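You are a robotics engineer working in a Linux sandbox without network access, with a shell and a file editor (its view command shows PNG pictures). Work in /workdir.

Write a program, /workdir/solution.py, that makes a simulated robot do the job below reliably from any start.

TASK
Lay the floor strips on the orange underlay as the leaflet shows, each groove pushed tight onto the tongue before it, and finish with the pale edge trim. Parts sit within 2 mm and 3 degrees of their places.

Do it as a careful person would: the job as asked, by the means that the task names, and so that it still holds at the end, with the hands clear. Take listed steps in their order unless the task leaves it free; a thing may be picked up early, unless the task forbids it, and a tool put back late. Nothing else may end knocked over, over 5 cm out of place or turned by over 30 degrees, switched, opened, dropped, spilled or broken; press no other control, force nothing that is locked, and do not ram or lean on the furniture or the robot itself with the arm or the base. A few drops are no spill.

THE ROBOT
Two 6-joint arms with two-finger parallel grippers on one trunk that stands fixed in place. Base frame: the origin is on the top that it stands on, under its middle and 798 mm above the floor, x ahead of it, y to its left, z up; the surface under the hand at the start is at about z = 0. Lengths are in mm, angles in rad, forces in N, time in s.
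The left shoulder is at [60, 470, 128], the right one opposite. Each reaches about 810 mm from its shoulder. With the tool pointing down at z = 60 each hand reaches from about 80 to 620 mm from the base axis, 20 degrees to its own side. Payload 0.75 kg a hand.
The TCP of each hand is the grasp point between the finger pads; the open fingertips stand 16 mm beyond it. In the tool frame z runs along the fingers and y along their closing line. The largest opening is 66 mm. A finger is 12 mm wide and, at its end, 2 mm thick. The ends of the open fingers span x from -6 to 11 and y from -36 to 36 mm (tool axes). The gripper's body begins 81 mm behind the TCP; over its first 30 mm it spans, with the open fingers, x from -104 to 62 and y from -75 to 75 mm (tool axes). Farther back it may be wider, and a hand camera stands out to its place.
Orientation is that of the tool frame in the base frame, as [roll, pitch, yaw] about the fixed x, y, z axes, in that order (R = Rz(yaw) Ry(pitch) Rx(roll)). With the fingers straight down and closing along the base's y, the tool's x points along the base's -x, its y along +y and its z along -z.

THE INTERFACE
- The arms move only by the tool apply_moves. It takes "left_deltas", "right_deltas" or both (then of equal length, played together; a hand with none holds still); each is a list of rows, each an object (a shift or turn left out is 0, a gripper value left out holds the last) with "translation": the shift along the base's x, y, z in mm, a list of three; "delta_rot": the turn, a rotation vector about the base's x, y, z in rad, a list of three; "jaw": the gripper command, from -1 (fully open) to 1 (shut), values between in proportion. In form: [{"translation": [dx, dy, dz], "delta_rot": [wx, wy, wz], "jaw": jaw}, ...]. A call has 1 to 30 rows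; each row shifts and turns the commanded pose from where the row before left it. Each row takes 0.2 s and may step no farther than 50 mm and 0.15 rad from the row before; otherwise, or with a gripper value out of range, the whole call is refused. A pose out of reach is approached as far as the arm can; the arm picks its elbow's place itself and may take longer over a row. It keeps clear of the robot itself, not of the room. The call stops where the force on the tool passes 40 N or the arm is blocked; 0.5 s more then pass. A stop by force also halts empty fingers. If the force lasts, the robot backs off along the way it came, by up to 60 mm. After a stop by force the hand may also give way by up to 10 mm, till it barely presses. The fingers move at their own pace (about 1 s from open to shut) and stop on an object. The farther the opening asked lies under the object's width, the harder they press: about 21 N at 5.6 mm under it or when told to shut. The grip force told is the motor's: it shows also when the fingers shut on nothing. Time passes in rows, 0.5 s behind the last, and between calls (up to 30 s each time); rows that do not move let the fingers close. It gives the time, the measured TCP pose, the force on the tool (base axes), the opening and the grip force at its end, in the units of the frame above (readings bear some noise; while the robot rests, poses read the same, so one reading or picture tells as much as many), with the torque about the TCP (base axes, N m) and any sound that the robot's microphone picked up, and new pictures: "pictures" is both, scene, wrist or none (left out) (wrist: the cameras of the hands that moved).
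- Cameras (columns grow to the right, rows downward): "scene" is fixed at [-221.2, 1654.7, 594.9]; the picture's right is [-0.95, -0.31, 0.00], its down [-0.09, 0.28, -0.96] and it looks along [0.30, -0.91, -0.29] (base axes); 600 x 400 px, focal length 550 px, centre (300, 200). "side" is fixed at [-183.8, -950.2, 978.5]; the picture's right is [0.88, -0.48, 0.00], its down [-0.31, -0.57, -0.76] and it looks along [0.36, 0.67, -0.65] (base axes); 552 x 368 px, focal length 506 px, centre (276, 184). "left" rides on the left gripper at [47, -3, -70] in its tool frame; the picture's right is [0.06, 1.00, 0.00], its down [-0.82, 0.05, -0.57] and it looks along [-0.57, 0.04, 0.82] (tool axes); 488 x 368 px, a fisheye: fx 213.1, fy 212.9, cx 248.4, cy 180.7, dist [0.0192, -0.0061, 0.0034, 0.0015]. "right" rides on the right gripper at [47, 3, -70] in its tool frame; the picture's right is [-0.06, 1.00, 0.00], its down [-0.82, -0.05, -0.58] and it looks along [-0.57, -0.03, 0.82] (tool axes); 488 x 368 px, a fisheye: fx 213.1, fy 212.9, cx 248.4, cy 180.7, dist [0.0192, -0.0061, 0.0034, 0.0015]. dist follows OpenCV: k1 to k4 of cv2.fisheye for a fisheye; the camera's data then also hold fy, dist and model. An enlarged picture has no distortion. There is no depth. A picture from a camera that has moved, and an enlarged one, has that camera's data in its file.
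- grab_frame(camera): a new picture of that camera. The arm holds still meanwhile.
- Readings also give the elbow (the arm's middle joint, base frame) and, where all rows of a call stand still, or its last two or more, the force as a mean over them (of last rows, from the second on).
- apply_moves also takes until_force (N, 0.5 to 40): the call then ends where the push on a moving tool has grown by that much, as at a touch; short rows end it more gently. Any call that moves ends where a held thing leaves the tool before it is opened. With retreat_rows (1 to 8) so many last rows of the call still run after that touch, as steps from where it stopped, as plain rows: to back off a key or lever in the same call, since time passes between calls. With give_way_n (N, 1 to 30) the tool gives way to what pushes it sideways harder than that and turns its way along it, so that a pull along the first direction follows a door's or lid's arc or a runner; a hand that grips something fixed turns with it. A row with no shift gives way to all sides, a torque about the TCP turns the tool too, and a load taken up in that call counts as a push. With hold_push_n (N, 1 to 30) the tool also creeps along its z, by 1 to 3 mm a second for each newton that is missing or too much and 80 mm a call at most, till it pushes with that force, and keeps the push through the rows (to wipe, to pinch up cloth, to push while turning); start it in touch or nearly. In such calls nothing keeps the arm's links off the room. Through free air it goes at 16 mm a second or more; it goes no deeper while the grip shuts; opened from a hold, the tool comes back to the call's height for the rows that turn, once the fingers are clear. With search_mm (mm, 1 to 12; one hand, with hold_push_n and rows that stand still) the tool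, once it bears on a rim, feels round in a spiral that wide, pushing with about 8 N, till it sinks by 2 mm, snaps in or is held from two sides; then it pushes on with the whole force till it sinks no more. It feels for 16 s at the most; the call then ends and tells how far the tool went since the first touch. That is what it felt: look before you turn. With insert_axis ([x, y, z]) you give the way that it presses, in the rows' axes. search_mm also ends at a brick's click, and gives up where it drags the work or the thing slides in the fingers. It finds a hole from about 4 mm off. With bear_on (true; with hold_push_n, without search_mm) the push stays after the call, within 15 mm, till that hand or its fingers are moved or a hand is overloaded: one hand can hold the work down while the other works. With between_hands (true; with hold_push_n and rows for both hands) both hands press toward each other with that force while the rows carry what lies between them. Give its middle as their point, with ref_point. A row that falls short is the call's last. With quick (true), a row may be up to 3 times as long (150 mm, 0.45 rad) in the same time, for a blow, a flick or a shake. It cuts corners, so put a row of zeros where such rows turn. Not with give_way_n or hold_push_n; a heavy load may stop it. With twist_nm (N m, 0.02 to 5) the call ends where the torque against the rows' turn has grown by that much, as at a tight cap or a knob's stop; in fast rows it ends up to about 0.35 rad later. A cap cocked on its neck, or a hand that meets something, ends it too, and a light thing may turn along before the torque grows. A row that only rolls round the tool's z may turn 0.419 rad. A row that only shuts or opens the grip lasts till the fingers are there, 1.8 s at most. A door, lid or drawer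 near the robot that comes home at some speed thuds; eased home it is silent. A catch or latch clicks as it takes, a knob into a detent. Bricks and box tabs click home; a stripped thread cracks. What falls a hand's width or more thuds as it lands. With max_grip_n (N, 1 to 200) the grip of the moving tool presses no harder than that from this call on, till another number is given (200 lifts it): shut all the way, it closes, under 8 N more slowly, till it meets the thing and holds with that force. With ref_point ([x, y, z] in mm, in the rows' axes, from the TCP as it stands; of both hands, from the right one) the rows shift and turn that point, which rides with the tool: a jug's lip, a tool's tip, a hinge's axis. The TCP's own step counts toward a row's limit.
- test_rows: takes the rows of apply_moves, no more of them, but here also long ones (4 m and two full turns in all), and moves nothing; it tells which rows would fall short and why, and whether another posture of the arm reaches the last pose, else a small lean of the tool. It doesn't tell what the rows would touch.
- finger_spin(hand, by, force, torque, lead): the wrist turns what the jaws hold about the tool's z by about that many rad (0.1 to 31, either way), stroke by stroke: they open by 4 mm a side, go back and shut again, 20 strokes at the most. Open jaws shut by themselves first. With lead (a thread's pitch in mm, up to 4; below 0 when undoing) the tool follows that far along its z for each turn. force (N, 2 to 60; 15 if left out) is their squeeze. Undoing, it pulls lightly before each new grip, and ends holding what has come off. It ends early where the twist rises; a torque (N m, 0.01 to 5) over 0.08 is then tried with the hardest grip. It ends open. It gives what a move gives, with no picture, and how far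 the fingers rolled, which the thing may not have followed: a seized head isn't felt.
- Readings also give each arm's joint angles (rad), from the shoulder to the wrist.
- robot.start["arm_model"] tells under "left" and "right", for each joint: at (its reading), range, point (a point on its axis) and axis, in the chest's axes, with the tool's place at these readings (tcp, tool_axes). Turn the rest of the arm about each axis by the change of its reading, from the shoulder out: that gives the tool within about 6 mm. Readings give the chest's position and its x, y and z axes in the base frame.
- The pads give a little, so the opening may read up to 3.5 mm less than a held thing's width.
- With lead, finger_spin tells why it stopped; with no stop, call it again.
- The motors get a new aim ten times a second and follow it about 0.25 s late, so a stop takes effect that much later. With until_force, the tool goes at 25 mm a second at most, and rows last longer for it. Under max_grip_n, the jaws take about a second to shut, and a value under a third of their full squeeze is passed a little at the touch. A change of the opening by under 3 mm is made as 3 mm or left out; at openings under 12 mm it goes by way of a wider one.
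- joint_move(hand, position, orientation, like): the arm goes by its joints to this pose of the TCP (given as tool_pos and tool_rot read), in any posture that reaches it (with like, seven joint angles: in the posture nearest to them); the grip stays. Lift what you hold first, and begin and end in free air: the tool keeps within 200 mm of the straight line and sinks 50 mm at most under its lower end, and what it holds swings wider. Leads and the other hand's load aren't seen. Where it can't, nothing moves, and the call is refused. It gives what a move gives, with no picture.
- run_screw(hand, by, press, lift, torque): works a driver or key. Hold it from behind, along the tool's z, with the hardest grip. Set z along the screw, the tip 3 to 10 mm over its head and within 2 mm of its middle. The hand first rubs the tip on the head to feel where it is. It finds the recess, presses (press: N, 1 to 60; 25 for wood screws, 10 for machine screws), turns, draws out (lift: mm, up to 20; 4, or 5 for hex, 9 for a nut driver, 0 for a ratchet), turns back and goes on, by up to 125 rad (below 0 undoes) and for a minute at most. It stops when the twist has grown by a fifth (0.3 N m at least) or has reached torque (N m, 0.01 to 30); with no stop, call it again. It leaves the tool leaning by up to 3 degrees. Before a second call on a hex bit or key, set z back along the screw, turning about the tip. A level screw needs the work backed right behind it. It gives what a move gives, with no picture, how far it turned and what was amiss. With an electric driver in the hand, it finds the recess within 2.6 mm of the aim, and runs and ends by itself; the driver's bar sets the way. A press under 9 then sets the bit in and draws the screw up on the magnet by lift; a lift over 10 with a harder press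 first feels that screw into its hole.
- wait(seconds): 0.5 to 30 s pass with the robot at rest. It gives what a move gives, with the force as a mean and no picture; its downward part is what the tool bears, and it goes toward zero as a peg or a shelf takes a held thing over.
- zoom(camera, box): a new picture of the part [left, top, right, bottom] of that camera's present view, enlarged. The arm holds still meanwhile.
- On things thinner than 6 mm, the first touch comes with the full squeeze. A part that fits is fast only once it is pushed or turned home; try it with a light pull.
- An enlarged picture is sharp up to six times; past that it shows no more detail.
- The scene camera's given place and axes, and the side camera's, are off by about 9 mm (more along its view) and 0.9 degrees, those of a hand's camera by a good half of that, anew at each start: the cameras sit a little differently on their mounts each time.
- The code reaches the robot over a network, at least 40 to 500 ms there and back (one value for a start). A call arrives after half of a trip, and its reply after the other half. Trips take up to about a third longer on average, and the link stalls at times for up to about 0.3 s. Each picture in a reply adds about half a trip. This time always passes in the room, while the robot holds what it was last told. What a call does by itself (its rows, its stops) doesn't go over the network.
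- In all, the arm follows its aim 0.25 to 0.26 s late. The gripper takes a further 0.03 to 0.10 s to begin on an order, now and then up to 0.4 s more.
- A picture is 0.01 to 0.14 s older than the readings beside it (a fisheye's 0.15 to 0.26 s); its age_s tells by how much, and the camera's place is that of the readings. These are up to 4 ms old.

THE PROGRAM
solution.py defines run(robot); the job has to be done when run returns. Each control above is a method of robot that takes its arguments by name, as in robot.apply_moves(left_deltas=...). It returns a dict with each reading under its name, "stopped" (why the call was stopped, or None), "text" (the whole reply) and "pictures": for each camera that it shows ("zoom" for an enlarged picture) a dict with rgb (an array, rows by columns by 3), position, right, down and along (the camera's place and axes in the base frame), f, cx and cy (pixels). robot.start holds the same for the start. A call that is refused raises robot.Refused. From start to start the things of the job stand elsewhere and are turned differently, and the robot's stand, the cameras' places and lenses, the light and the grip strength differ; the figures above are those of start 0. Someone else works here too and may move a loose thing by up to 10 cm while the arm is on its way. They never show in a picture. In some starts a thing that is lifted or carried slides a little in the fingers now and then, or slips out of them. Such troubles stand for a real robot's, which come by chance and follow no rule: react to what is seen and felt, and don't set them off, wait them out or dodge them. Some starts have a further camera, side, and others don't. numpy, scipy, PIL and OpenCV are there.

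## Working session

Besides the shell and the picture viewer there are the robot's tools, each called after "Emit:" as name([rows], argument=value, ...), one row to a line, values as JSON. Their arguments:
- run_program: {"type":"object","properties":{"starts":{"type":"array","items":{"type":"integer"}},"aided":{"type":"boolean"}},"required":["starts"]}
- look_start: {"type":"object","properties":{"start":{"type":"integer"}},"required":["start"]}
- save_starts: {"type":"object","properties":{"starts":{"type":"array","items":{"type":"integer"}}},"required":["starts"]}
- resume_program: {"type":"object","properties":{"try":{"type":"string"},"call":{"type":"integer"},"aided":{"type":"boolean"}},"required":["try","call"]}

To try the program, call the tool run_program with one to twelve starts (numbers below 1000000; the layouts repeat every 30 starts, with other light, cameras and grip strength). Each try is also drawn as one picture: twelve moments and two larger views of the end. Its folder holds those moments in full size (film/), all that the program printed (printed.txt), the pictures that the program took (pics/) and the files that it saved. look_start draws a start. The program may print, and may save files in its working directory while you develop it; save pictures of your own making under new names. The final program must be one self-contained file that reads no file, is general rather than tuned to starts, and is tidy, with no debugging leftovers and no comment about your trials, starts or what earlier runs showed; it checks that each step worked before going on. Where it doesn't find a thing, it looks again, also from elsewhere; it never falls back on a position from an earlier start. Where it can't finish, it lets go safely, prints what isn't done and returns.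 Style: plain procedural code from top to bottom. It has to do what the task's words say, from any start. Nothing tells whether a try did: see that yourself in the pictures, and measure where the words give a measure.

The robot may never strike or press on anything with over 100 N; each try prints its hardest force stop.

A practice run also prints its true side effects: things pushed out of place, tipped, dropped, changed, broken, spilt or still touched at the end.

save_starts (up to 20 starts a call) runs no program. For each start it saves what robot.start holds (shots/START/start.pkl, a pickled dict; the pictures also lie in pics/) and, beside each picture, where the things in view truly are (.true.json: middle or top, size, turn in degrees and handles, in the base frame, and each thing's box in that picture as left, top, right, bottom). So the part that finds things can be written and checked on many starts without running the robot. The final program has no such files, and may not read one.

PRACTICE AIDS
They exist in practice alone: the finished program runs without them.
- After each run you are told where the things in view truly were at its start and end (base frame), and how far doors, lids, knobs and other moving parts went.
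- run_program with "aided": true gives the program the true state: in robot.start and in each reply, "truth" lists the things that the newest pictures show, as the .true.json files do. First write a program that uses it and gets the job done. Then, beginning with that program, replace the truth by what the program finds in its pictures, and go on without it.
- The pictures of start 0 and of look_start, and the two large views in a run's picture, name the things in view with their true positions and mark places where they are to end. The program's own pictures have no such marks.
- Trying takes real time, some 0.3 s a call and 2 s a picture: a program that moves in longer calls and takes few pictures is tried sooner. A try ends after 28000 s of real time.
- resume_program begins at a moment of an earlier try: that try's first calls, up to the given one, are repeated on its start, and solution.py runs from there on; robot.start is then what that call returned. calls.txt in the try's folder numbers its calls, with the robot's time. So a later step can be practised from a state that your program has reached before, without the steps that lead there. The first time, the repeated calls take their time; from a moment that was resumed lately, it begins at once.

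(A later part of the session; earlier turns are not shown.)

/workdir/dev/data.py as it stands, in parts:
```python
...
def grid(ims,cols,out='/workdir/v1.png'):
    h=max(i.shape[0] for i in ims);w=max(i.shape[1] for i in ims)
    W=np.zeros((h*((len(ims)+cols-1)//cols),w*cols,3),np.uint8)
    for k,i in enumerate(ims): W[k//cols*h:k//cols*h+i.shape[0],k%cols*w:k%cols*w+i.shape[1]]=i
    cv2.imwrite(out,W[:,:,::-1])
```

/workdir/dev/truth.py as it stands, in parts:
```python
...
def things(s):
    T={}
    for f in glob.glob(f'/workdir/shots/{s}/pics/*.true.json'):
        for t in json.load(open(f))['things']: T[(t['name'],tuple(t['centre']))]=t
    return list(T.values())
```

```bash
cd /workdir && cat dev/lib0.py dev/e8.py dev/data.py dev/t1.py dev/t2.py dev/t3.py dev/truth.py
```

```text
import numpy as np, cv2, pickle, json
from scipy.spatial.transform import Rotation as Rot

DOWN = np.array([[-1., 0, 0], [0, 1, 0], [0, 0, -1]])
def Rz(a): return Rot.from_euler('z', a).as_matrix()
def Ry(a): return Rot.from_euler('y', a).as_matrix()
def Rx(a): return Rot.from_euler('x', a).as_matrix()
S = {}
def init(robot):
    S['robot'] = robot; S['last'] = robot.start; S['cmd'] = {}
    for h in ('left', 'right'):
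        S['cmd'][h] = list(pose(h))
    S['cam'] = {c: p for c, p in robot.start['pictures'].items()}
def pose(h, r=None):
    r = r or S['last']
    return np.array(r[h + '_tool_pos'], float), Rot.from_euler('xyz', r[h + '_tool_rot']).as_matrix()
def move(h, p=None, R=None, jaw=None, step=30, rstep=0.12, extra=0, **kw):
    p0, R0 = S['cmd'][h]
    p = p0 if p is None else np.array(p, float); R = R0 if R is None else R
    w = Rot.from_matrix(R @ R0.T).as_rotvec(); d = p - p0
    n = int(max(1, np.ceil(np.linalg.norm(d) / step), np.ceil(np.linalg.norm(w) / rstep)))
    rows = [{'translation': (d / n).tolist(), 'delta_rot': (w / n).tolist()} for _ in range(n)]
    rows += [{} for _ in range(extra)]
    if jaw is not None: rows[0]['jaw'] = jaw
    while rows:
        r = S['robot'].apply_moves(**{h + '_deltas': rows[:30]}, **kw); rows = rows[30:]
        S['last'] = r
        if r['stopped']: print('STOP', r['stopped']); break
    S['cmd'][h] = [p, R]
    return r
def project(pic, P):
    P = np.atleast_2d(np.array(P, float)) - pic['position']
    x, y, z = P @ pic['right'], P @ pic['down'], P @ pic['along']
    if pic.get('model') == 'fisheye':
        r = np.hypot(x, y); th = np.arctan2(r, z); k = pic['dist']
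        td = th * (1 + k[0] * th**2 + k[1] * th**4 + k[2] * th**6 + k[3] * th**8)
        s = td / np.maximum(r, 1e-9)
        return np.c_[pic['cx'] + pic['f'] * x * s, pic['cy'] + pic['fy'] * y * s]
    return np.c_[pic['cx'] + pic['f'] * x / z, pic['cy'] + pic['f'] * y / z]
def frame(cam):
    r = S['robot'].grab_frame(camera=cam); S['cam'][cam] = r['pictures'][cam]; S['truth'] = r.get('truth')
    return S['cam'][cam]
def zoom_at(cam, P, half):
    u, v = project(S['cam'][cam], P)[0]
    H, W = S['cam'][cam]['rgb'].shape[:2]
    box = [max(0, u - half), max(0, v - half), min(W, u + half), min(H, v + half)]
    r = S['robot'].zoom(camera=cam, box=[int(round(b)) for b in box])
    return r['pictures']['zoom']
def aim_cam(h, campos, target, yaw=0.0):
    """tool pose that puts the hand camera at campos with its axis turned toward target (pitch only)"""
    d = np.array(target, float) - campos
    yaw = np.arctan2(d[1], d[0]) if np.hypot(d[0], d[1]) > 1 else yaw
    ang = np.arctan2(np.hypot(d[0], d[1]), -d[2])
    R = Rz(yaw) @ Ry(-(ang - 0.607)) @ DOWN
    return np.array(campos) - R @ np.array([47, -3 if h == 'left' else 3, -70]), R
SH = {'left': np.array([60., 470, 128]), 'right': np.array([60., -470, 128])}
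L1, L2, L3, BETA = np.hypot(59.5, 300), 300.0, 199.75, np.arctan2(59.5, 300)
def ik(h, p, R):
    W = p - L3 * R[:, 2] - SH[h]
    d = np.linalg.norm(W)
    c = (d * d - L1 * L1 - L2 * L2) / (2 * L1 * L2)
    if c > 1: return None
    e = np.arccos(c)
    q1 = np.arctan2(W[1], W[0])
    up = np.arctan2(np.hypot(W[0], W[1]), W[2]) - np.arctan2(L2 * np.sin(e), L1 + L2 * np.cos(e))
    q2, q3 = up - BETA, e + BETA
    M = (Rz(q1) @ Ry(q2 + q3)).T @ R
    q5 = np.arccos(np.clip(M[2, 2], -1, 1)); q4 = np.arctan2(M[1, 2], M[0, 2]); q6 = np.arctan2(M[2, 1], -M[2, 0])
    return np.array([q1, q2, q3, q4, q5, q6])
def reach(h, p, R): return np.linalg.norm(p - L3 * R[:, 2] - SH[h])
LOG = []
def log(r, **kw):
    LOG.append(dict(r, cmd={k: [np.array(a) for a in v] for k, v in S['cmd'].items()}, **kw))
def dump():
    pickle.dump(LOG, open('log.pkl', 'wb'))
def brief(h, r=None):
    r = r or S['last']; p, R = pose(h, r); pc, Rc = S['cmd'][h]
    extra = [l for l in r['text'].split('\n') if not l.startswith(('left_', 'right_', 'chest', 't:')) and 'joints allow' not in l and 'stops so far' not in l]
    print('t%.1f' % r['t'], h[0], p.round(1), 'err', (p - pc).round(1), np.degrees(Rot.from_matrix(R @ Rc.T).as_rotvec()).round(1), 'F', r[h + '_wrist_force'], 'op', r[h + '_opening'], r[h + '_finger_force'], *extra)
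def fk(h, q):
    R2 = Rz(q[0]) @ Ry(q[1]); R3 = R2 @ Ry(q[2]); R = R3 @ Rz(q[3]) @ Ry(q[4]) @ Rz(q[5])
    return SH[h] + R2 @ [59.5, 0, 300] + R3[:, 2] * 300 + L3 * R[:, 2], R
def rows_to(h, poses):
    rows = []; p0, R0 = S['cmd'][h]
    for p, R in poses:
        rows.append({'translation': (p - p0).tolist(), 'delta_rot': Rot.from_matrix(R @ R0.T).as_rotvec().tolist()}); p0, R0 = p, R
    S['cmd'][h] = [p0, R0]
    return rows
OFF = {'left': np.radians([-1.48, .06, .45, 2.21, -2.15, 1.49]), 'right': np.radians([-.19, .55, -.36, -.37, 1.16, -.9])}
BIAS = {h: np.zeros((2, 6)) for h in SH}
def band(q):
    R2 = Ry(q[1]); R3 = R2 @ Ry(q[2]); R4 = R3 @ Rz(q[3]); z = (R4 @ Ry(q[4]))[:, 2]
    lever = ((R2 @ [59.5, 0, 300])[0] * 1.8 + R3[0, 2] * 300 + z[0] * 60) / 600
    m = np.cross(z, [0, 0, -1])
    return np.array([0, 3 + 19 * lever, 3, 9 * m @ R3[:, 2], 3 + 6 * m @ R4[:, 1], 0]) / 1000, np.array([3.5, 10 + 10.5 * abs(lever), 10, 3, 5, 4.5]) / 1000
def joints(h): return ik(h, *pose(h))
def true_pose(h): return fk(h, joints(h) + OFF[h])
def drive(h, p=None, R=None, jaw=None, step=25, rstep=.11, extra=0, learn=True, start=None, **kw):
    start = S['goal'][h] if start is True else start
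    p0, R0 = start or true_pose(h); q0 = joints(h) if start is None else ik(h, *start) - OFF[h]
    p = S['goal'][h][0] if p is None else np.array(p, float); R = S['goal'][h][1] if R is None else R
    S.setdefault('goal', {})[h] = p, R
    w = Rot.from_matrix(R @ R0.T).as_rotvec()
    n = int(max(1, np.ceil(np.linalg.norm(p - p0) / step), np.ceil(np.linalg.norm(w) / rstep)))
    poses = []; last = S['cmd'][h]
    for k in range(1, n + 1):
        q = ik(h, p0 + (p - p0) * k / n, Rot.from_rotvec(w * k / n).as_matrix() @ R0) - OFF[h]
        c, wd = band(q); d = np.clip((q - q0) / .002, -1, 1); q0 = q
        b = BIAS[h][0] * (1 - d) / 2 + BIAS[h][1] * (1 + d) / 2
        pc, Rc = fk(h, q - c - b + wd * d)
        ww = Rot.from_matrix(Rc @ last[1].T).as_rotvec(); m = int(max(np.linalg.norm(pc - last[0]) / 49, np.linalg.norm(ww) / .148)) + 1
        poses += [(last[0] + (pc - last[0]) * j / m, Rot.from_rotvec(ww * j / m).as_matrix() @ last[1]) for j in range(1, m + 1)]
        last = pc, Rc
    rows = rows_to(h, poses) + [{} for _ in range(extra)]
    if jaw is not None: rows[0]['jaw'] = jaw
    while rows:
        r = S['robot'].apply_moves(**{h + '_deltas': rows[:30]}, **kw); rows = rows[30:]; S['last'] = r
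        if r['stopped'] or 'out of reach' in r['text']:
            S['cmd'][h] = list(pose(h)); learn = False; break
    if learn:
        e = joints(h) - q
        for j in range(6):
            if abs(d[j]) == 1: BIAS[h][int(d[j] > 0), j] += .35 * e[j]
    log(r, hand=h, goal=(p, R))
    return r
def jaws(h, jaw, **kw):
    r = S['robot'].apply_moves(**{h + '_deltas': [{'jaw': jaw}]}, **kw); S['last'] = r; log(r, hand=h); return r
def jmove(h, p, R):
    r = S['robot'].joint_move(hand=h, position=[float(x) for x in p], orientation=Rot.from_matrix(R).as_euler('xyz').tolist()); S['last'] = r
    S['cmd'][h] = [np.array(p, float), R]; S.setdefault('goal', {})[h] = np.array(p, float), R
    return r
OUT = open('out.txt', 'w')
def say(*a): print(*a, file=OUT, flush=True)
def tb(h, tag=''):
    r = S['last']; p, R = true_pose(h); pg, Rg = S['goal'][h]
    extra = [l for l in r['text'].split('\n') if not l.startswith(('left_', 'right_', 'chest', 't:')) and 'joints allow' not in l and 'stops so far' not in l]
    say(tag, 't%.1f' % r['t'], h[0], p.round(1), 'err', (p - pg).round(1), np.degrees(Rot.from_matrix(R @ Rg.T).as_rotvec()).round(1), 'F', r[h + '_wrist_force'], 'op', r[h + '_opening'], r[h + '_finger_force'], *extra)
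def raw(h, d, n=1, **kw):
    p, R = S['cmd'][h]
    r = S['robot'].apply_moves(**{h + '_deltas': rows_to(h, [(p + np.array(d) * (k + 1) / n, R) for k in range(n)])}, **kw); S['last'] = r
    if r['stopped']: S['cmd'][h] = list(pose(h))
    log(r, hand=h)
    p = pose(h)[0]
    say('raw', d, 't%.1f' % r['t'], true_pose(h)[0].round(1), 'read-cmd', (p - S['cmd'][h][0]).round(1), 'e', ((joints(h) - ik(h, *S['cmd'][h])) * 1000).round(0), r[h + '_wrist_force'], r[h + '_wrist_torque'], r['stopped'] or '')
    return r
def lean_to(h, p, yaw, lean=0.0):
    best = None
    for l in sorted(np.arange(-.45, .46, .05), key=lambda a: abs(a - lean)):
        R = Rz(yaw) @ Ry(l) @ DOWN; q = ik(h, np.array(p, float), R)
        if q is not None and reach(h, np.array(p, float), R) < 585 and abs(q[5]) < 2.95 and q[4] < 2.1: return R
def shot(h, p, yaw, lean, tag, **kw):
    R = lean_to(h, p, yaw, lean)
    if R is None: say('skip', h, p, yaw); return
    try: jmove(h, p, R)
    except S['robot'].Refused as e: say('refused', h, p, str(e)[:100]); return
    r = S['robot'].apply_moves(**{h + '_deltas': [{}]}, pictures='wrist'); S['last'] = r
    r.setdefault('pictures', {})
    if h not in r['pictures']: r['pictures'][h] = frame(h)
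    log(r, hand=h, tag=tag, **kw); tb(h, tag)
    return r
def run(robot):
    init(robot); log(robot.start, hand=None, tag='start')
    T = robot.start['truth']; b = np.array([t for t in T if 'bay' in t['name']][0]['centre'], float) * [1, 1, 0]
    jmove('left', [280, 380, 220], DOWN)
    for h, s in (('right', -1), ('left', 1)):
        for d, yaw, lean in (([-30, 50, 190], 0, 0), ([-70, 40, 130], -.5, -.1), ([30, 60, 150], -1.8, -.1), ([-10, 110, 110], -1.3, -.3), ([-20, 10, 130], 1.3, .3), ([50, 70, 160], -2.7, 0)):
            shot(h, b + np.array(d) * [1, s, 1], yaw * s, lean, 'bay')
        if h == 'right':
            R = Ry(-1.0) @ DOWN
            jmove(h, [440, b[1] - 60, 220], R); r = robot.apply_moves(right_deltas=[{}, {}]); frame(h)
            t = [t for t in T if 'leaf' in t['name']][0]
            zoom_at(h, t['centre'], 130)
        for x in (240, 360, 480): shot(h, [x, b[1] * .5 + s * 340, 200], 0, 0, 'survey')
        P = [t for t in T if ('strip' in t['name'] or 'trim' in t['name']) and (t['centre'][1] - b[1]) * s > 0]
        P.sort(key=lambda t: -('trim' in t['name']) * 99 - t['tilt'] - (t['centre'][2] < 12) * 20 - t['centre'][0] / 1000)
        for k, t in enumerate(P[:4]):
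            p = np.array(t['centre'], float) + [0, 0, 85]
            yaws = [np.radians(t['yaw'] + 90), np.radians(t['yaw'] - 90)]
            yaws.sort(key=lambda a: np.cos(a) * (1 if p[0] > 470 else (-1) ** k))
            for yaw in yaws:
                if shot(h, p, yaw, 0, 'close', target=t): break
        jmove(h, [280, s * 380, 220], DOWN)
    dump()
import pickle,glob,numpy as np,cv2
STARTS=[1,4,5,7,8,9,15,18,21,23,27,49]
def load(s): return pickle.load(open(f'/workdir/runs/014_start{s}/log.pkl','rb'))
def grid(ims,cols,out='/workdir/v1.png'):
    h=max(i.shape[0] for i in ims);w=max(i.shape[1] for i in ims)
    W=np.zeros((h*((len(ims)+cols-1)//cols),w*cols,3),np.uint8)
    for k,i in enumerate(ims): W[k//cols*h:k//cols*h+i.shape[0],k%cols*w:k%cols*w+i.shape[1]]=i
    cv2.imwrite(out,W[:,:,::-1])
import sys,time; sys.path.insert(0,'/workdir/dev')
from data import *
for f in ("a_head","c_view","d_bay","e_part"): exec(open(f'/workdir/src/{f}.py').read())
np.set_printoptions(precision=2,suppress=True,linewidth=200)
def tpose(t,bay=False):
    return shift(t['centre'][0],t['centre'][1],UNDERLAY_Z)@turn(z=np.radians(t['yaw']))
def newarm(h): return dict(hand=h,offsets=np.zeros(6),mount_error=np.eye(4))
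def mv(arm,r): h=arm['hand']; return make_view(arm,r['pictures'][h],read_pose(r,h),r[h+'_opening'])
def draw(v,pose=None,sites=None,k=1):
    im=v['picture']['rgb'].copy();im[v['clear']==0]=im[v['clear']==0]*.6+[0,0,60]
    if k>1: im=cv2.resize(im,None,fx=k,fy=k,interpolation=cv2.INTER_CUBIC)
    if sites is not None:
        for q in project(v,carry(pose,sites[:,:3])): cv2.circle(im,(int((q[0]+.5)*k),int((q[1]+.5)*k)),1,(0,255,255),-1)
    return im
if __name__=='__main__':
    ims=[];OUT={}
    for s in STARTS:
        L=load(s);tb=tpose([t for t in L[0]['truth'] if 'bay' in t['name']][0])
        for h in HANDS:
            arm=newarm(h);o=[]
            for r in L:
                if r['tag']=='bay' and r['hand']==h:
                    v=mv(arm,r);t0=time.time();b,sh,n=search_bay(v,(350,-30),STARTER_Y-6)
                    d=difference(tb,b);o.append('%.2f/%d/%.0f/%.2f'%(sh,n,np.degrees(abs(d[5])),bay_likeness(v,b,87)))
                    OUT.setdefault((s,h),[]).append((b,sh,n))
                    if sh<.6 and len(ims)<12: ims.append(draw(v,b,bay_sites(v,b,87)))
            print(s,h,*o,'%.1fs'%(time.time()-t0),flush=True)
    pickle.dump(OUT,open('/workdir/dev/t1.pkl','wb'))
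    if ims: grid(ims,3)
from t1 import *
def calib(L,verbose=False,skip=()):
    arms={h:newarm(h) for h in HANDS};S=[];bay=None;o=[]
    for h in HANDS:
        first=True
        for k,r in enumerate([r for r in L if r['tag']=='bay' and r['hand']==h]):
            if k in skip: continue
            v=mv(arms[h],r)
            if first: b,sh,n=search_bay(v,(350,-30),87)
            else: b,sh,n=best_bay(v,[bay@shift(x,y) for x,y in ((0,0),(-10,0),(10,0),(0,10),(0,-10))],87)
            lk=bay_likeness(v,b,87);o.append('%.2f/%.2f'%(sh,lk));first=False
            if lk>.6 and sh>.6: S.append((h,v,b));bay=calibrate(arms,S,b if bay is None else bay)
    return arms,bay,S,o
if __name__=='__main__':
    OUT={};ims=[]
    for s in STARTS:
        L=load(s);tb=tpose([t for t in L[0]['truth'] if 'bay' in t['name']][0]);t0=time.time()
        arms,bay,S,o=calib(L);t1=time.time()-t0
        E=[]
        for r in L:
            if r['tag']=='bay':
                v=mv(arms[r['hand']],r);b,sh,n=fit_bay(v,bay,87);E.append(difference(bay,b)*[1,1,1,57,57,57])
                if sh<.62 and len(ims)<6: ims.append(draw(v,b,bay_sites(v,b,87)))
        print(s,len(S),'bay err',(difference(tb,bay)*[1,1,1,57,57,57])[[0,1,5]],'rms',np.sqrt(np.mean(np.square(E),0)),'%.1fs'%t1,' '.join(o),flush=True)
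        OUT[s]=arms,bay
    pickle.dump(OUT,open('/workdir/dev/cal.pkl','wb'))
    if ims: grid(ims,3)
from t1 import *
CAL=pickle.load(open('/workdir/dev/cal.pkl','rb'))
def kind_of(t): return 'trim' if 'trim' in t['name'] else t['name'].split()[0]
def ppose(t):
    k=kind_of(t)
    return shift(*t['centre'])@turn(z=np.radians(t['yaw']-90))@shift(0,TONGUE[k]/2,7.5)
def outline(im,v,k,p,col,txt=''):
    x,y=LENGTH[k]/2,WIDTH[k]/2;c=np.array([[-x,-y,0],[x,-y,0],[x,y,0],[-x,y,0],[-x,-y,0]])
    P=np.concatenate([np.linspace(a,b,8) for a,b in zip(c,c[1:])]);q=project(v,carry(p,P))
    cv2.polylines(im,[np.round(q*16).astype(np.int32)],True,col,1,cv2.LINE_AA,4)
    cv2.putText(im,txt,tuple(q.mean(0).astype(int)-[14,0]),0,.4,(255,255,255))
if __name__=='__main__':
    ims=[]
    for s in STARTS:
        L=load(s);arms,bay=CAL[s];T=[t for t in L[0]['truth'] if 'strip' in t['name'] or 'trim' in t['name']]
        F=[];t0=time.time()
        for r in L:
            if r['tag']=='survey':
                v=mv(arms[r['hand']],r);f=search_parts(v,v['tool'][:3,3]+[30,0,0],300,22)
                f=[e for e in f if (np.abs(difference(bay,e[2])[:2])>[BAY_X,BAY_Y]).any()]
                F+=f
        F=best_apart(F);o=[];used=set()
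        for t in T:
            p=ppose(t);m=[(i,e) for i,e in enumerate(F) if np.linalg.norm((e[2]-p)[:2,3])<30 and e[1]==kind_of(t)]
            if m:
                used.add(m[0][0]);d=difference(p,m[0][1][2]);a=(np.degrees(d[5])+90)%180-90
                o.append('%s%.2f'%(kind_of(t)[0],m[0][1][0])+('(%.0f,%.0f)'%(np.hypot(*d[:2]),a) if np.hypot(*d[:2])>14 or abs(a)>6 else ''))
            else: o.append('%s-MISS%s'%(kind_of(t)[0],t['centre']))
        print(s,*o,'| false',*['%s%.2f(%d,%d)'%(e[1][0],e[0],*e[2][:2,3]) for i,e in enumerate(F) if i not in used][:4],'%.0fs'%(time.time()-t0),flush=True)
import json,glob
def things(s):
    T={}
    for f in glob.glob(f'/workdir/shots/{s}/pics/*.true.json'):
        for t in json.load(open(f))['things']: T[(t['name'],tuple(t['centre']))]=t
    return list(T.values())
```

View /workdir/start0/pics/000_side.png

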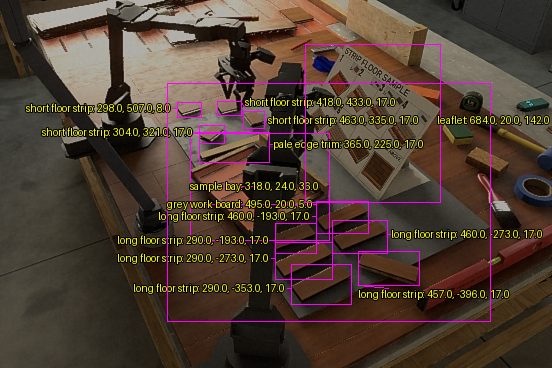

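```bash
cd /workdir && cat dev/e5.py dev/e6.py dev/e7.py dev/t5.py dev/t6.py; ls runs/013_start2 runs/013_start2/pics; cat runs/013_start2/out.txt | head -60
```

```text
def raw(h, d, n=1, **kw):
    p, R = S['cmd'][h]
    r = S['robot'].apply_moves(**{h + '_deltas': rows_to(h, [(p + np.array(d) * (k + 1) / n, R) for k in range(n)])}, **kw); S['last'] = r
    if r['stopped']: S['cmd'][h] = list(pose(h))
    log(r, hand=h)
    p = pose(h)[0]
    say('raw', d, 't%.1f' % r['t'], true_pose(h)[0].round(1), 'read-cmd', (p - S['cmd'][h][0]).round(1), 'e', ((joints(h) - ik(h, *S['cmd'][h])) * 1000).round(0), r[h + '_wrist_force'], r[h + '_wrist_torque'], r['stopped'] or '')
    return r
def run(robot):
    init(robot); h = 'right'
    r = jmove('left', [300, 200, 150], Rz(-1.2) @ DOWN)
    r = jmove(h, [290, -243, 130], DOWN)
    R = Rz(np.radians(-1)) @ DOWN
    drive(h, [290, -243, 70], R); tb(h)
    drive(h, [265, -250, 70]); tb(h)
    drive(h, [265, -250, 45]); tb(h)
    drive(h, pictures='wrist'); tb(h)
    r = raw(h, [0, 0, -30], 6, until_force=10); say(r['text'])
    for k in range(6): raw(h, [0, 0, -1.5])
    for k in range(6): raw(h, [0, 0, 2])
    jaws(h, 1); tb(h, 'shut')
    frame(h)
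    drive(h, [265, -250, 100], pictures='wrist'); tb(h)
    R = Rz(np.pi / 2) @ DOWN
    drive(h, [395, -90, 100], R); tb(h)
    drive(h, [395, -90, 65], R); tb(h)
    drive(h, pictures='wrist'); tb(h)
    drive('left', [385, 70, 85], Rz(-1.57) @ Ry(-.2) @ DOWN); tb('left')
    frame('left'); zoom_at('left', [395, -50, 45], 50)
    r = raw(h, [0, 0, -30], 6, until_force=8)
    for k in range(3): raw(h, [0, 0, -1.5])
    zoom_at('left', [395, -50, 45], 50)
    p = true_pose(h)[0]; S['goal'][h] = p, R; z = p[2] + 1.5
    drive(h, [395, -93, z], learn=False, start=True); tb(h, 'side')
    for y in range(-96, -112, -3):
        drive(h, [395, y, z], learn=False, start=True); tb(h, 'side')
    frame(h)
    drive(h, [395, -101, z], learn=False, start=True); tb(h)
    jaws(h, -0.8); tb(h, 'open')
    frame(h)
    drive(h, [395, -101, 80]); tb(h)
    drive(h, [352, -101, 80], jaw=1, extra=3); tb(h)
    drive(h, [352, -101, 55]); tb(h)
    drive(h, [352, -101, 49], pictures='wrist'); tb(h)
    for x in list(range(360, 385, 6)) + list(range(386, 412, 2)):
        r = drive(h, [x, -101, 49], learn=False, start=True); tb(h, 'push')
        if x in (378, 392, 400, 410): zoom_at('left', [430, -40, 45], 30)
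        if r['stopped']: break
    drive(h, [370, -101, 50], learn=False); tb(h)
    drive(h, [400, -101, 90], jaw=-1, extra=3, pictures='wrist'); tb(h)
    zoom_at('left', [440, -35, 45], 20)
    dump()
def things(name):
    return [t for t in S['truth'] if name in t['name']]
def near(name, p):
    return min(things(name), key=lambda t: np.hypot(t['centre'][0] - p[0], t['centre'][1] - p[1]))
def show(h, p, name='long'):
    frame(h); t = near(name, p); b = things('bay')
    say('   TRUTH', t['centre'], t['yaw'], t['tilt'], t['foot_top_z'], 'bay', [(x['centre'], x['yaw']) for x in b])
    return t
def run(robot):
    init(robot); h = 'right'
    r = jmove('left', [250, 330, 200], DOWN)
    r = jmove(h, [290, -243, 130], DOWN)
    drive(h, [290, -243, 70], DOWN, extra=3); tb(h)
    t = show(h, [290, -243])
    for k in range(2):
        c = t['centre']; R = Rz(np.radians(t['yaw'] + 90)) @ DOWN
        drive(h, [c[0], c[1], 60], R, extra=2); tb(h)
        t = show(h, c)
    drive(h, [c[0], c[1], 45], R); tb(h)
    r = raw(h, [0, 0, -30], 6, until_force=8); say(r['text'])
    frame(h)
    jaws(h, 1); tb(h, 'shut')
    show(h, c)
    drive(h, [c[0], c[1], 100], extra=2); tb(h)
    show(h, c)
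    R = Rz(np.pi / 2) @ DOWN
    drive(h, [385, -90, 100], R); tb(h)
    drive(h, [385, -90, 65], R, extra=2); tb(h)
    show(h, [385, -90])
    r = raw(h, [0, 0, -30], 6, until_force=8)
    show(h, [385, -90])
    p = true_pose(h)[0]; S['goal'][h] = p, R; z = p[2] + 1.5
    drive(h, [385, -93, z], learn=False, start=True); tb(h, 'side')
    for y in range(-96, -116, -3):
        drive(h, [385, y, z], learn=False, start=True); tb(h, 'side')
    show(h, [385, -90])
    drive(h, [385, -103, z], learn=False, start=True); tb(h)
    for x in range(388, 420, 3):
        r = drive(h, [x, -103, z], learn=False, start=True); tb(h, 'fwd')
        if r['stopped']: break
    show(h, [385, -90])
    drive(h, [400, -103, z], learn=False, start=True); tb(h)
    show(h, [385, -90])
    jaws(h, -0.7); tb(h, 'open')
    drive(h, [400, -103, 80], extra=2); tb(h)
    t = show(h, [385, -90])
    drive(h, [352, -101, 80], DOWN, jaw=-1, extra=3); tb(h)
    drive(h, [352, -101, 55]); tb(h)
    drive(h, [352, -101, 49], extra=2); tb(h)
    show(h, [385, -90])
    for x in list(range(360, 385, 6)) + list(range(386, 412, 2)):
        r = drive(h, [x, -101, 49], learn=False, start=True); tb(h, 'push')
        if x in (378, 386, 392, 400, 410): show(h, [420, -100])
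        if r['stopped']: break
    drive(h, [370, -101, 50], learn=False); tb(h)
    drive(h, [400, -101, 90], jaw=-1, extra=3); tb(h)
    show(h, [420, -100])
    dump()
def things(name):
    return [t for t in S['truth'] if name in t['name']]
def near(name, p):
    return min(things(name), key=lambda t: np.hypot(t['centre'][0] - p[0], t['centre'][1] - p[1]))
def show(h, p, name='long'):
    frame(h); t = near(name, p); b = things('bay')
    say('   TRUTH', t['centre'], t['yaw'], t['tilt'], t['foot_top_z'], 'bay', [(x['centre'], x['yaw']) for x in b])
    return t
def run(robot):
    init(robot); h = 'right'
    raw(h, [-10, 0, 40], 2)
    jmove(h, [380, -100, 110], DOWN)
    R = Rz(0) @ DOWN
    drive(h, [420, -100, 80], R, jaw=1, extra=5); tb(h)
    show(h, [420, -100])
    drive(h, [420, -100, 68], learn=False); tb(h)
    for z in (66, 64, 62, 60, 58):
        drive(h, [420, -100, z], learn=False, start=True); tb(h, 'down')
    for y in range(-102, -113, -2):
        drive(h, [420, y, 58], learn=False, start=True); tb(h, 'drag')
        if y % 4 == 0: show(h, [420, -100])
    drive(h, [405, -140, 100], jaw=-1, extra=4); tb(h)
    show(h, [420, -100])
    zoom_at(h, [420, -171, 47], 40); zoom_at(h, [455, -171, 47], 40)
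    drive(h, [420, -100, 80], R, jaw=1, extra=5); tb(h)
    drive(h, [420, -100, 68], learn=False); tb(h)
    drive(h, [420, -100, 58], learn=False, start=True, step=3); tb(h)
    for y in (-98, -96, -94, -92):
        drive(h, [420, y, 58], learn=False, start=True); tb(h, 'drag')
        show(h, [420, -100])
    drive(h, [420, -100, 80], jaw=-1); tb(h)
    show(h, [420, -100])
    dump()
from t3 import *
rows=[];crops=[]
for s in STARTS:
    L=load(s);arms,bay=CAL[s];o=[]
    for r in L:
        if r['tag']=='close':
            v=mv(arms[r['hand']],r);t=r['target'];k=kind_of(t);p=ppose(t)
            f=[e for e in search_parts(v,v['tool'][:3,3],150,22) if overlap(k,p,*e[1:])]
            if not f or f[0][1]!=k: o.append('[%s MISS %s]'%(k,[e[:2] for e in f]));continue
            sc,_,q=f[0]
            q,sc=fit_part(v,k,q,(3,2,1.5),(8,8,8,.15,.15,.15))
            if q[:3,1]@p[:3,1]<0: q=q@turn(z=np.pi)
            d=difference(p,q);tl=np.degrees(np.arccos(q[2,2]))
            col=np.log(sample(v['image'],project(v,carry(q,ground_grid((0,0),9,0,3))))+12).mean((0,1))
            o.append('[%s %.2f dz%.1f t%.0f/%d c%.2f,%.2f]'%(k[0],sc,d[2],tl,t['tilt'],col[0]-col[1],col[1]-col[2]))
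            if k!='trim':
                x,y=np.meshgrid(np.arange(-34,34.1,.5),np.arange(-30,30.1,.5));im=sample(v['image'],project(v,carry(q,np.stack([y,x,0*x-6],-1))))
                crops.append(np.clip(im*150/im[:,50:80,0].mean(),0,255).astype(np.uint8)[30:90])
    print(s,*o)
grid(crops,10)
from t3 import *
D=[]
for s in STARTS:
    L=load(s);arms,bay=CAL[s]
    for r in L:
        if r['tag']=='close' and r['target']['tilt']==0:
            v=mv(arms[r['hand']],r);t=r['target'];k=kind_of(t);p=ppose(t)
            f=[e for e in search_parts(v,v['tool'][:3,3],150,22) if overlap(k,p,*e[1:])]
            if f and f[0][1]==k and f[0][0]>.8:
                q=f[0][2]
                if q[:3,1]@p[:3,1]<0: q=q@turn(z=np.pi)
                D.append((v,k,q,p))
for w in (44,45,45.5,46):
    WIDTH['long']=WIDTH['short']=w;WIDTH['trim']=w-17
    for kk in LENGTH:
        E=[]
        for v,k,q,p in D:
            if k==kk:
                q,_=fit_part(v,k,q,(2,1.5,1.5),(8,8,8,.15,.15,.15));n=q[2,:2]*57;sg=np.sign(q[:3,0]@v['tool'][:3,0])
                E.append([q[2,3]-p[2,3],n[0]*sg,n[1],n[1]*sg])
        print(w,kk,len(E),'median dz,pitch,roll(part),roll(tool)',np.median(E,0),'mad',1.48*np.median(np.abs(E-np.median(E,0)),0))
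runs/013_start2:
calls.txt
film
film.png
log.pkl
out.txt
pics
printed.txt
solution.py

runs/013_start2/pics:
075_right.json
075_right.png
080_right.json
080_right.png
090_right.json
090_right.png
094_right.json
094_right.png
097_right.json
097_right.png
099_right.json
099_right.png
101_zoom.json
101_zoom.png
102_zoom.json
102_zoom.png
108_right.json
108_right.png
110_right.json
110_right.png
112_right.json
112_right.png
114_right.json
114_right.png
117_right.json
117_right.png
raw [-10, 0, 40] t68.3 [ 382.6 -103.4   69.2] read-cmd [  3.9  -2.7 -21.5] e [-9. 46. -5. -2. -7. -9.] [1.2, -0.1, -2.9] [0.15, -0.1, 0.02] 
 t71.5 r [420.7 -99.3  80. ] err [0.7 0.7 0. ] [ 0.4 -0.   0.1] F [-4.3, -4.5, -1.5] op 0.0 23.7
   TRUTH [418.0, -96.0, 40.0] 0.0 0 [32.0, 47.0] bay [([351.0, -30.0, 36.0], -90.0)]
 t72.8 r [ 419.5 -100.3   65.2] err [-0.5 -0.3 -2.8] [-0.2 -0.   0. ] F [0.8, 1.4, 2.2] op 0.0 23.0
down t73.8 r [ 419.  -100.7   64.1] err [-1.  -0.7 -1.9] [-0.2  0.   0. ] F [0.3, 0.0, 1.9] op 0.0 22.7
down t74.8 r [ 419.1 -101.    60.9] err [-0.9 -1.  -3.1] [-0.4  0.2  0. ] F [-2.6, -2.7, 0.7] op 0.0 23.1
down t75.7 r [ 419.6 -100.5   60.3] err [-0.4 -0.5 -1.7] [-0.3  0.1  0. ] F [-0.4, 0.5, 3.5] op 0.0 23.8
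down t76.7 r [ 419.6 -100.4   60.2] err [-0.4 -0.4  0.2] [-0.2  0.   0. ] F [2.0, 1.2, 13.8] op 0.0 23.1
down t77.6 r [ 419.7 -100.2   60.2] err [-0.3 -0.2  2.2] [-0.1 -0.   0. ] F [0.3, 2.3, 16.0] op 0.0 23.2
drag t78.6 r [ 419.8 -100.6   60.6] err [-0.2  1.4  2.6] [ 0.4 -0.   0.2] F [5.8, 6.8, 2.2] op 0.0 23.7
drag t79.6 r [ 419.8 -102.7   60.5] err [-0.2  1.3  2.5] [0.3 0.1 0.2] F [5.4, 7.9, 2.4] op 0.0 22.9
   TRUTH [418.0, -96.0, 40.0] 0.0 0 [32.0, 47.0] bay [([351.0, -30.0, 36.0], -90.0)]
drag t80.9 r [ 419.5 -104.8   60.4] err [-0.5  1.2  2.4] [0.3 0.1 0.2] F [6.0, 8.3, 1.9] op 0.0 23.2
drag t81.9 r [ 419.2 -106.6   60.4] err [-0.8  1.4  2.4] [0.3 0.1 0.2] F [5.1, 6.6, 1.7] op 0.0 24.0
   TRUTH [418.0, -97.0, 40.0] 0.0 0 [32.0, 47.0] bay [([351.0, -30.0, 36.0], -90.0)]
drag t83.2 r [ 420.  -109.    60.7] err [0.  1.  2.7] [0.3 0.2 0.2] F [5.6, 6.8, 2.9] op 0.0 23.7
drag t84.2 r [ 420.3 -111.1   60.5] err [0.3 0.9 2.5] [0.4 0.1 0.1] F [6.7, 7.0, 3.2] op 0.0 22.8
   TRUTH [418.0, -97.0, 40.0] 0.0 0 [32.0, 47.0] bay [([351.0, -30.0, 36.0], -90.0)]
 t86.7 r [ 405.3 -140.5   97.4] err [ 0.3 -0.5 -2.6] [-0.3  0.3  0.1] F [4.7, 6.1, 0.0] op 66.0 0.2
   TRUTH [418.0, -101.0, 40.0] 0.0 0 [32.0, 47.0] bay [([351.0, -30.0, 36.0], -90.0)]
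 t90.0 r [420.8 -99.9  80.1] err [0.8 0.1 0.1] [-0.1 -0.  -0. ] F [-6.4, -5.8, -0.8] op 0.0 25.8
 t90.9 r [ 418.7 -102.    67.6] err [-1.3 -2.  -0.4] [-0.3  0.4  0. ] F [0.3, 0.7, 1.3] op 0.0 25.8
 t92.5 r [ 419.4 -101.2   59.8] err [-0.6 -1.2  1.8] [-0.2  0.3 -0. ] F [0.6, 1.5, 15.2] op 0.0 25.8
drag t93.4 r [420.1 -97.4  60.2] err [0.1 0.6 2.2] [-0.1 -0.1 -0.1] F [-5.6, -6.6, 2.9] op 0.0 25.9
   TRUTH [418.0, -99.0, 40.0] 0.0 0 [32.0, 47.0] bay [([351.0, -30.0, 36.0], -90.0)]
drag t94.8 r [421.5 -94.8  60.3] err [1.5 1.2 2.3] [ 0.1 -0.3 -0.1] F [-5.9, -6.5, 2.3] op 0.0 25.6
   TRUTH [418.0, -99.0, 40.0] 0.0 0 [32.0, 47.0] bay [([351.0, -30.0, 36.0], -90.0)]
drag t96.1 r [422.1 -93.1  60.5] err [2.1 0.9 2.5] [ 0.1 -0.3 -0.1] F [-5.7, -6.3, 2.5] op 0.0 26.1
   TRUTH [418.0, -99.0, 40.0] 0.0 0 [32.0, 47.0] bay [([351.0, -30.0, 36.0], -90.0)]
drag t97.4 r [422.  -92.   60.2] err [ 2.  -0.   2.2] [ 0.  -0.4 -0.2] F [-5.4, -8.0, 2.2] op 0.0 25.8
   TRUTH [418.0, -99.0, 40.0] 0.0 0 [32.0, 47.0] bay [([351.0, -30.0, 36.0], -90.0)]
 t98.7 r [419.5 -98.5  76.9] err [-0.5  1.5 -3.1] [ 0.   0.  -0.2] F [5.9, 5.3, 0.2] op 47.8 1.2
   TRUTH [417.0, -101.0, 40.0] 0.0 0 [32.0, 47.0] bay [([351.0, -30.0, 36.0], -90.0)]
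```

```bash
cd /workdir && python3 -c "
import sys; sys.path.insert(0,'dev')
from truth import things
import numpy as np
for s in range(30):
    T=things(s)
    b=[t for t in T if 'bay' in t['name']][0]
    print(s,'bay',np.round(b['centre'][:2]),round(b['yaw']),'| trim',[(np.round(t['centre']).tolist(),round(t['yaw']),round(t['tilt'])) for t in T if 'trim' in t['name']][:1], 'leaf',[np.round(t['centre']).tolist() for t in T if 'leaf' in t['name']][:1])
print(things(0)[:3])
"
```

```text
0 bay [318.  24.] -82 | trim [([365.0, 225.0, 17.0], -90, 0)] leaf [[684.0, 20.0, 142.0]]
1 bay [396.  -2.] 179 | trim [([428.0, 188.0, 17.0], -90, 0)] leaf [[684.0, 20.0, 142.0]]
2 bay [351. -30.] -90 | trim [([365.0, 175.0, 17.0], -90, 0)] leaf [[684.0, -30.0, 142.0]]
3 bay [351. -80.] -90 | trim [([365.0, 125.0, 17.0], -90, 0)] leaf [[684.0, -80.0, 142.0]]
4 bay [375. -10.] -5 | trim [([365.0, 175.0, 17.0], -90, 0)] leaf [[684.0, -30.0, 142.0]]
5 bay [312.  46.] -83 | trim [([503.0, 280.0, 17.0], 5, 0)] leaf [[684.0, -30.0, 142.0]]
6 bay [350. -30.] -90 | trim [([365.0, 175.0, 17.0], -90, 0)] leaf [[684.0, -30.0, 142.0]]
7 bay [350. -30.] -90 | trim [([281.0, 226.0, 17.0], 83, 0)] leaf [[684.0, -30.0, 142.0]]
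8 bay [285. -24.] -5 | trim [([365.0, 175.0, 17.0], -90, 0)] leaf [[684.0, -30.0, 142.0]]
9 bay [293. -58.] -179 | trim [([365.0, 175.0, 17.0], -90, 0)] leaf [[684.0, -30.0, 142.0]]
10 bay [307. -58.] -6 | trim [([365.0, 125.0, 17.0], -90, 0)] leaf [[684.0, -80.0, 142.0]]
11 bay [291. -37.] 4 | trim [([365.0, 175.0, 17.0], -90, 0)] leaf [[684.0, -30.0, 142.0]]
12 bay [351.  20.] -90 | trim [([321.0, 217.0, 17.0], 88, 0)] leaf [[684.0, 20.0, 142.0]]
13 bay [350. -30.] -90 | trim [([432.0, 160.0, 17.0], -92, 0)] leaf [[684.0, -30.0, 142.0]]
14 bay [350. -30.] -90 | trim [([365.0, 175.0, 17.0], -90, 0)] leaf [[684.0, -30.0, 142.0]]
15 bay [ 350. -130.] -90 | trim [([325.0, 86.0, 17.0], -92, 0)] leaf [[684.0, -130.0, 142.0]]
16 bay [350. -30.] -90 | trim [([422.0, 218.0, 17.0], 88, 0)] leaf [[684.0, -30.0, 142.0]]
17 bay [350. -30.] -90 | trim [([365.0, 175.0, 17.0], -90, 0)] leaf [[684.0, -30.0, 142.0]]
18 bay [350. -80.] -90 | trim [([479.0, 352.0, 16.0], -176, 4)] leaf [[684.0, -80.0, 142.0]]
19 bay [350. -80.] -90 | trim [([365.0, 125.0, 17.0], -90, 0)] leaf [[684.0, -80.0, 142.0]]
20 bay [350. -30.] -90 | trim [([365.0, 175.0, 17.0], -90, 0)] leaf [[684.0, -30.0, 142.0]]
21 bay [350. -30.] -90 | trim [([402.0, 396.0, 17.0], 4, 0)] leaf [[684.0, -30.0, 142.0]]
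22 bay [350. -30.] -90 | trim [([365.0, 175.0, 17.0], -90, 0)] leaf [[684.0, -30.0, 142.0]]
23 bay [376. -21.] -171 | trim [([365.0, 175.0, 17.0], -90, 0)] leaf [[684.0, -30.0, 142.0]]
24 bay [350. -30.] -90 | trim [([365.0, 175.0, 17.0], -90, 0)] leaf [[684.0, -30.0, 142.0]]
25 bay [350. -30.] -90 | trim [([365.0, 175.0, 17.0], -90, 0)] leaf [[684.0, -30.0, 142.0]]
26 bay [350. -30.] -90 | trim [([286.0, 170.0, 17.0], -85, 0)] leaf [[684.0, -30.0, 142.0]]
27 bay [306. -29.] 165 | trim [([365.0, 175.0, 17.0], -90, 0)] leaf [[684.0, -30.0, 142.0]]
28 bay [351. -30.] -90 | trim [([365.0, 175.0, 17.0], -90, 0)] leaf [[684.0, -30.0, 142.0]]
29 bay [350. -30.] -90 | trim [([365.0, 175.0, 17.0], -90, 0)] leaf [[684.0, -30.0, 142.0]]
[{'name': 'sample bay', 'centre': [318.0, 24.0, 36.0], 'size': [312.0, 265.0, 53.0], 'yaw': -82.0, 'tilt': 0, 'foot_top_z': [9.0, 62.0], 'box': [29, -18, 270, 191]}, {'name': 'long floor strip', 'centre': [290.0, -193.0, 17.0], 'size': [50.0, 140.0, 15.0], 'yaw': -92.0, 'tilt': 0, 'foot_top_z': [9.0, 24.0], 'box': [19, 33, 87, 138]}, {'name': 'long floor strip', 'centre': [290.0, -273.0, 17.0], 'size': [50.0, 140.0, 15.0], 'yaw': -89.0, 'tilt': 0, 'foot_top_z': [9.0, 24.0], 'box': [3, 40, 63, 139]}]
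```

```bash
cd /workdir && ls runs/012_start2/pics | grep png | tr '\n' ' ' && cat runs/012_start2/out.txt | head -70 && python3 -c "
import cv2,glob,numpy as np,sys
sys.path.insert(0,'dev')
from data import grid
fs=sorted(glob.glob('runs/012_start2/pics/*.png'))
fs=[fs[i] for i in (2,3,4,5,6,8,11,12,len(fs)-1)]
print(fs)
grid([cv2.imread(f)[:,:,::-1] for f in fs],3)
"
```

```text
000_left.png 000_right.png 000_scene.png 000_side.png 005_right.png 007_right.png 009_right.png 013_right.png 015_right.png 017_right.png 021_right.png 023_right.png 034_right.png 049_right.png 051_right.png 055_right.png 060_right.png 066_right.png 069_right.png 074_right.png 080_right.png 087_right.png 090_right.png  t5.5 r [ 288.4 -245.1   70.7] err [-1.6 -2.1  0.7] [-0.1  0.2 -0.2] F [-0.1, 0.5, 2.4] op 66.0 0.1
   TRUTH [290.0, -243.0, 17.0] -92.0 0 [9.0, 24.0] bay [([351.0, -30.0, 36.0], -90.0)]
 t7.3 r [ 288.7 -243.8   60.2] err [-1.3 -0.8  0.2] [-0.2  0.3  0.3] F [-0.6, 0.2, 3.8] op 66.0 0.1
   TRUTH [290.0, -243.0, 17.0] -92.0 0 [9.0, 24.0] bay [([351.0, -30.0, 36.0], -90.0)]
 t9.0 r [ 290.2 -243.    60.2] err [ 0.2 -0.   0.2] [ 0.1 -0.2 -0.2] F [-2.0, -1.5, 0.6] op 66.0 0.1
   TRUTH [290.0, -243.0, 17.0] -92.0 0 [9.0, 24.0] bay [([351.0, -30.0, 36.0], -90.0)]
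 t10.3 r [ 290.7 -243.2   44. ] err [ 0.7 -0.2 -1. ] [ 0.1 -0.1  0.2] F [0.3, 0.5, 2.0] op 66.0 0.1
raw [0, 0, -30] t12.3 [ 289.  -244.7   23.9] read-cmd [0. 0. 0.] e [0. 0. 0. 0. 0. 0.] [-0.4, -0.7, -1.0] [0.11, -0.15, 0.0] stopped in row 6 (right hand): the force on the tool changed by as much as was asked; the commanded pose now lies on the row's line, as far along as the tool got
t: 12.3
left_tool_pos: [250.2, 329.7, 194.9]
left_tool_rot: [3.127, -0.016, 3.141]
left_wrist_force: [-0.5, 0.7, -1.4]
left_wrist_torque: [-0.09, -0.05, -0.04]
left_opening: 66.0
left_finger_force: 0.1
left_joint angles: [0.637, -0.386, 0.0, 2.068, -0.002, 1.48, 0.637]
left_elbow: [14.1, 504.0, 427.9]
right_tool_pos: [289.4, -241.5, 25.6]
right_tool_rot: [3.122, 0.011, 3.089]
right_wrist_force: [-0.4, -0.7, -1.0]
right_wrist_torque: [0.11, -0.15, 0.0]
right_opening: 66.0
right_finger_force: 0.0
right_joint angles: [0.78, 0.108, 0.0, 2.169, 0.007, 0.845, 0.827]
right_elbow: [125.0, -406.1, 420.1]
right joints allow a turn about the tool's z of: [2.094, -3.84]
chest position: [-0.1, 0.1, 128.1]
chest axes: [[1.0, 0.0, 0.0], [0.0, 1.0, 0.0], [0.0, 0.0, 1.0]]
stopped in row 6 (right hand): the force on the tool changed by as much as was asked; the commanded pose now lies on the row's line, as far along as the tool got
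shut t14.6 r [ 287.9 -245.3   24. ] err [ -2.1  -2.3 -21. ] [-0.4  0.5 -0. ] F [-0.2, -0.6, 0.5] op 49.0 32.5
   TRUTH [289.0, -246.0, 17.0] -92.0 0 [9.0, 24.0] bay [([351.0, -30.0, 36.0], -90.0)]
 t16.9 r [ 291.9 -241.2  106.4] err [1.9 1.8 6.4] [-0.   0.   0.1] F [-0.8, 0.2, -4.5] op 49.0 32.3
   TRUTH [293.0, -241.0, 99.0] -91.0 1 [91.0, 107.0] bay [([351.0, -30.0, 36.0], -90.0)]
 t21.0 r [385.3 -89.9  99.5] err [ 0.3  0.1 -0.5] [-0.1  0.3  0.1] F [-4.8, -6.6, -2.4] op 49.0 32.3
 t22.6 r [384.8 -89.3  67.2] err [-0.2  0.7  2.2] [0.1 0.3 0.3] F [0.9, -0.1, 2.3] op 49.0 32.1
   TRUTH [386.0, -89.0, 61.0] 1.0 1 [52.0, 70.0] bay [([351.0, -30.0, 36.0], -90.0)]
raw [0, 0, -30] t25.2 [385.2 -89.5  46.8] read-cmd [0. 0. 0.] e [0. 0. 0. 0. 0. 0.] [-3.7, -5.8, -1.8] [0.17, -0.11, -0.02] stopped in row 6 (right hand): the force on the tool changed by as much as was asked; the commanded pose now lies on the row's line, as far along as the tool got
   TRUTH [386.0, -89.0, 41.0] 1.0 1 [32.0, 49.0] bay [([351.0, -30.0, 36.0], -90.0)]
side t26.5 r [384.4 -92.3  53.8] err [-0.6  0.7  5.6] [ 0.3 -0.4  0. ] F [5.1, 6.9, -1.6] op 48.9 32.5
side t27.5 r [384.7 -94.6  54. ] err [-0.3  1.4  5.8] [ 0.3 -0.4  0.1] F [4.7, 7.0, -1.5] op 48.9 32.2
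side t28.4 r [385.5 -97.   55.2] err [0.5 2.  6.9] [ 0.3 -0.4  0.1] F [5.8, 6.4, -0.9] op 48.9 32.9
side t29.4 r [ 385.5 -100.7   55.9] err [0.5 1.3 7.6] [ 0.3 -0.4  0.1] F [5.5, 6.9, -0.6] op 48.9 33.4
side t30.3 r [ 385.8 -103.3   55.4] err [0.8 1.7 7.1] [ 0.3 -0.4  0. ] F [4.7, 6.9, -0.8] op 48.9 33.0
side t31.3 r [ 385.5 -105.7   55. ] err [0.5 2.3 6.8] [ 0.3 -0.4  0. ] F [4.9, 6.2, -0.7] op 48.9 32.6
side t32.2 r [ 385.7 -108.1   54.9] err [0.7 2.9 6.7] [ 0.4 -0.4  0. ] F [5.8, 6.9, -0.9] op 48.9 33.0
side t33.2 r [ 386.5 -111.8   54.2] err [1.5 2.2 6. ] [ 0.5 -0.5  0.1] F [6.3, 7.2, -1.0] op 48.9 32.3
   TRUTH [387.0, -111.0, 48.0] 1.0 0 [40.0, 56.0] bay [([351.0, -30.0, 36.0], -90.0)]
 t34.5 r [ 385.3 -100.5   54.3] err [0.3 2.5 6. ] [ 0.6 -0.5  0.1] F [-4.2, -5.7, -0.5] op 48.9 32.2
fwd t35.5 r [ 389.2 -101.4   54.8] err [1.2 1.6 6.5] [ 0.6 -0.4  0.1] F [-5.6, -5.0, -0.7] op 48.9 32.1
fwd t36.4 r [ 392.4 -101.5   54.5] err [1.4 1.5 6.3] [ 0.6 -0.4  0.1] F [-5.2, -5.4, -1.4] op 48.9 32.5
fwd t37.4 r [ 395.2 -101.5   54.2] err [1.2 1.5 6. ] [ 0.6 -0.4  0. ] F [-5.1, -5.4, -1.0] op 48.9 32.6
fwd t38.4 r [ 397.5 -101.4   53.6] err [0.5 1.6 5.4] [ 0.6 -0.4  0.1] F [-5.4, -4.7, -1.3] op 48.9 32.5
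fwd t39.3 r [ 400.5 -101.3   53.4] err [0.5 1.7 5.1] [ 0.6 -0.4  0.1] F [-6.4, -5.3, -1.0] op 48.9 32.6
fwd t40.3 r [ 403.2 -101.4   53.9] err [0.2 1.6 5.6] [ 0.6 -0.4  0.1] F [-5.8, -5.0, -1.3] op 48.9 32.7
fwd t41.3 r [ 406.  -101.5   53.2] err [0.  1.5 4.9] [ 0.7 -0.4  0.1] F [-6.5, -5.7, -0.8] op 48.9 32.9
fwd t42.3 r [ 409.8 -100.9   53.4] err [0.8 2.1 5.2] [ 0.7 -0.4 -0. ] F [-6.8, -5.5, -1.7] op 48.9 32.5
fwd t43.2 r [ 409.8 -100.4   53.5] err [-2.2  2.6  5.3] [ 0.5 -0.1 -0. ] F [-7.4, -5.8, -0.7] op 48.9 32.7
fwd t44.2 r [409.8 -99.2  53.4] err [-5.2  3.8  5.2] [0.6 0.3 0. ] F [-10.9, -7.9, -0.7] op 48.9 31.9
fwd t45.1 r [410.1 -98.   53. ] err [-7.9  5.   4.8] [0.4 0.7 0.1] F [-12.8, -8.7, 0.3] op 48.9 32.7
   TRUTH [411.0, -97.0, 47.0] 1.0 1 [39.0, 56.0] bay [([351.0, -30.0, 36.0], -90.0)]
 t46.5 r [401.  -97.5  53.2] err [1.  5.5 4.9] [ 0.6 -0.1  0. ] F [6.4, 6.4, -1.0] op 48.9 33.0
   TRUTH [401.0, -97.0, 47.0] 1.0 1 [39.0, 56.0] bay [([351.0, -30.0, 36.0], -90.0)]
open t48.3 r [400.1 -97.9  54.2] err [0.1 5.1 5.9] [ 0.6 -0.2  0.1] F [4.7, 5.9, -1.4] op 55.9 0.0
 t49.9 r [403.2 -99.8  86. ] err [3.2 3.2 6. ] [ 0.6 -0.7  0.2] F [-0.1, 0.7, -3.2] op 55.9 0.1
   TRUTH [402.0, -97.0, 40.0] 0.0 0 [32.0, 47.0] bay [([351.0, -30.0, 36.0], -90.0)]
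 t54.6 r [351.4 -96.9  87.5] err [-0.6  4.1  7.5] [-0.3 -0.6  0.1] F [5.9, 6.5, -0.8] op 65.9 0.1
 t55.7 r [350.3 -99.7  59.1] err [-1.7  1.3  4.1] [-0.3 -0.6  0.1] F [0.7, 1.0, 2.5] op 65.9 0.1
 t57.1 r [351.1 -99.8  52.2] err [-0.9  1.2  3.2] [-0.3 -0.7  0.1] F [-0.4, 0.5, 2.3] op 65.9 0.0
   TRUTH [402.0, -97.0, 40.0] 0.0 0 [32.0, 47.0] bay [([351.0, -30.0, 36.0], -90.0)]
push t58.4 r [ 358.6 -102.5   51.3] err [-1.4 -1.5  2.3] [-0.4 -0.4  0.1] F [-4.2, -5.7, -0.2] op 65.9 0.1
['runs/012_start2/pics/000_scene.png', 'runs/012_start2/pics/000_side.png', 'runs/012_start2/pics/005_right.png', 'runs/012_start2/pics/007_right.png', 'runs/012_start2/pics/009_right.png', 'runs/012_start2/pics/015_right.png', 'runs/012_start2/pics/023_right.png', 'runs/012_start2/pics/034_right.png', 'runs/012_start2/pics/090_right.png']
```

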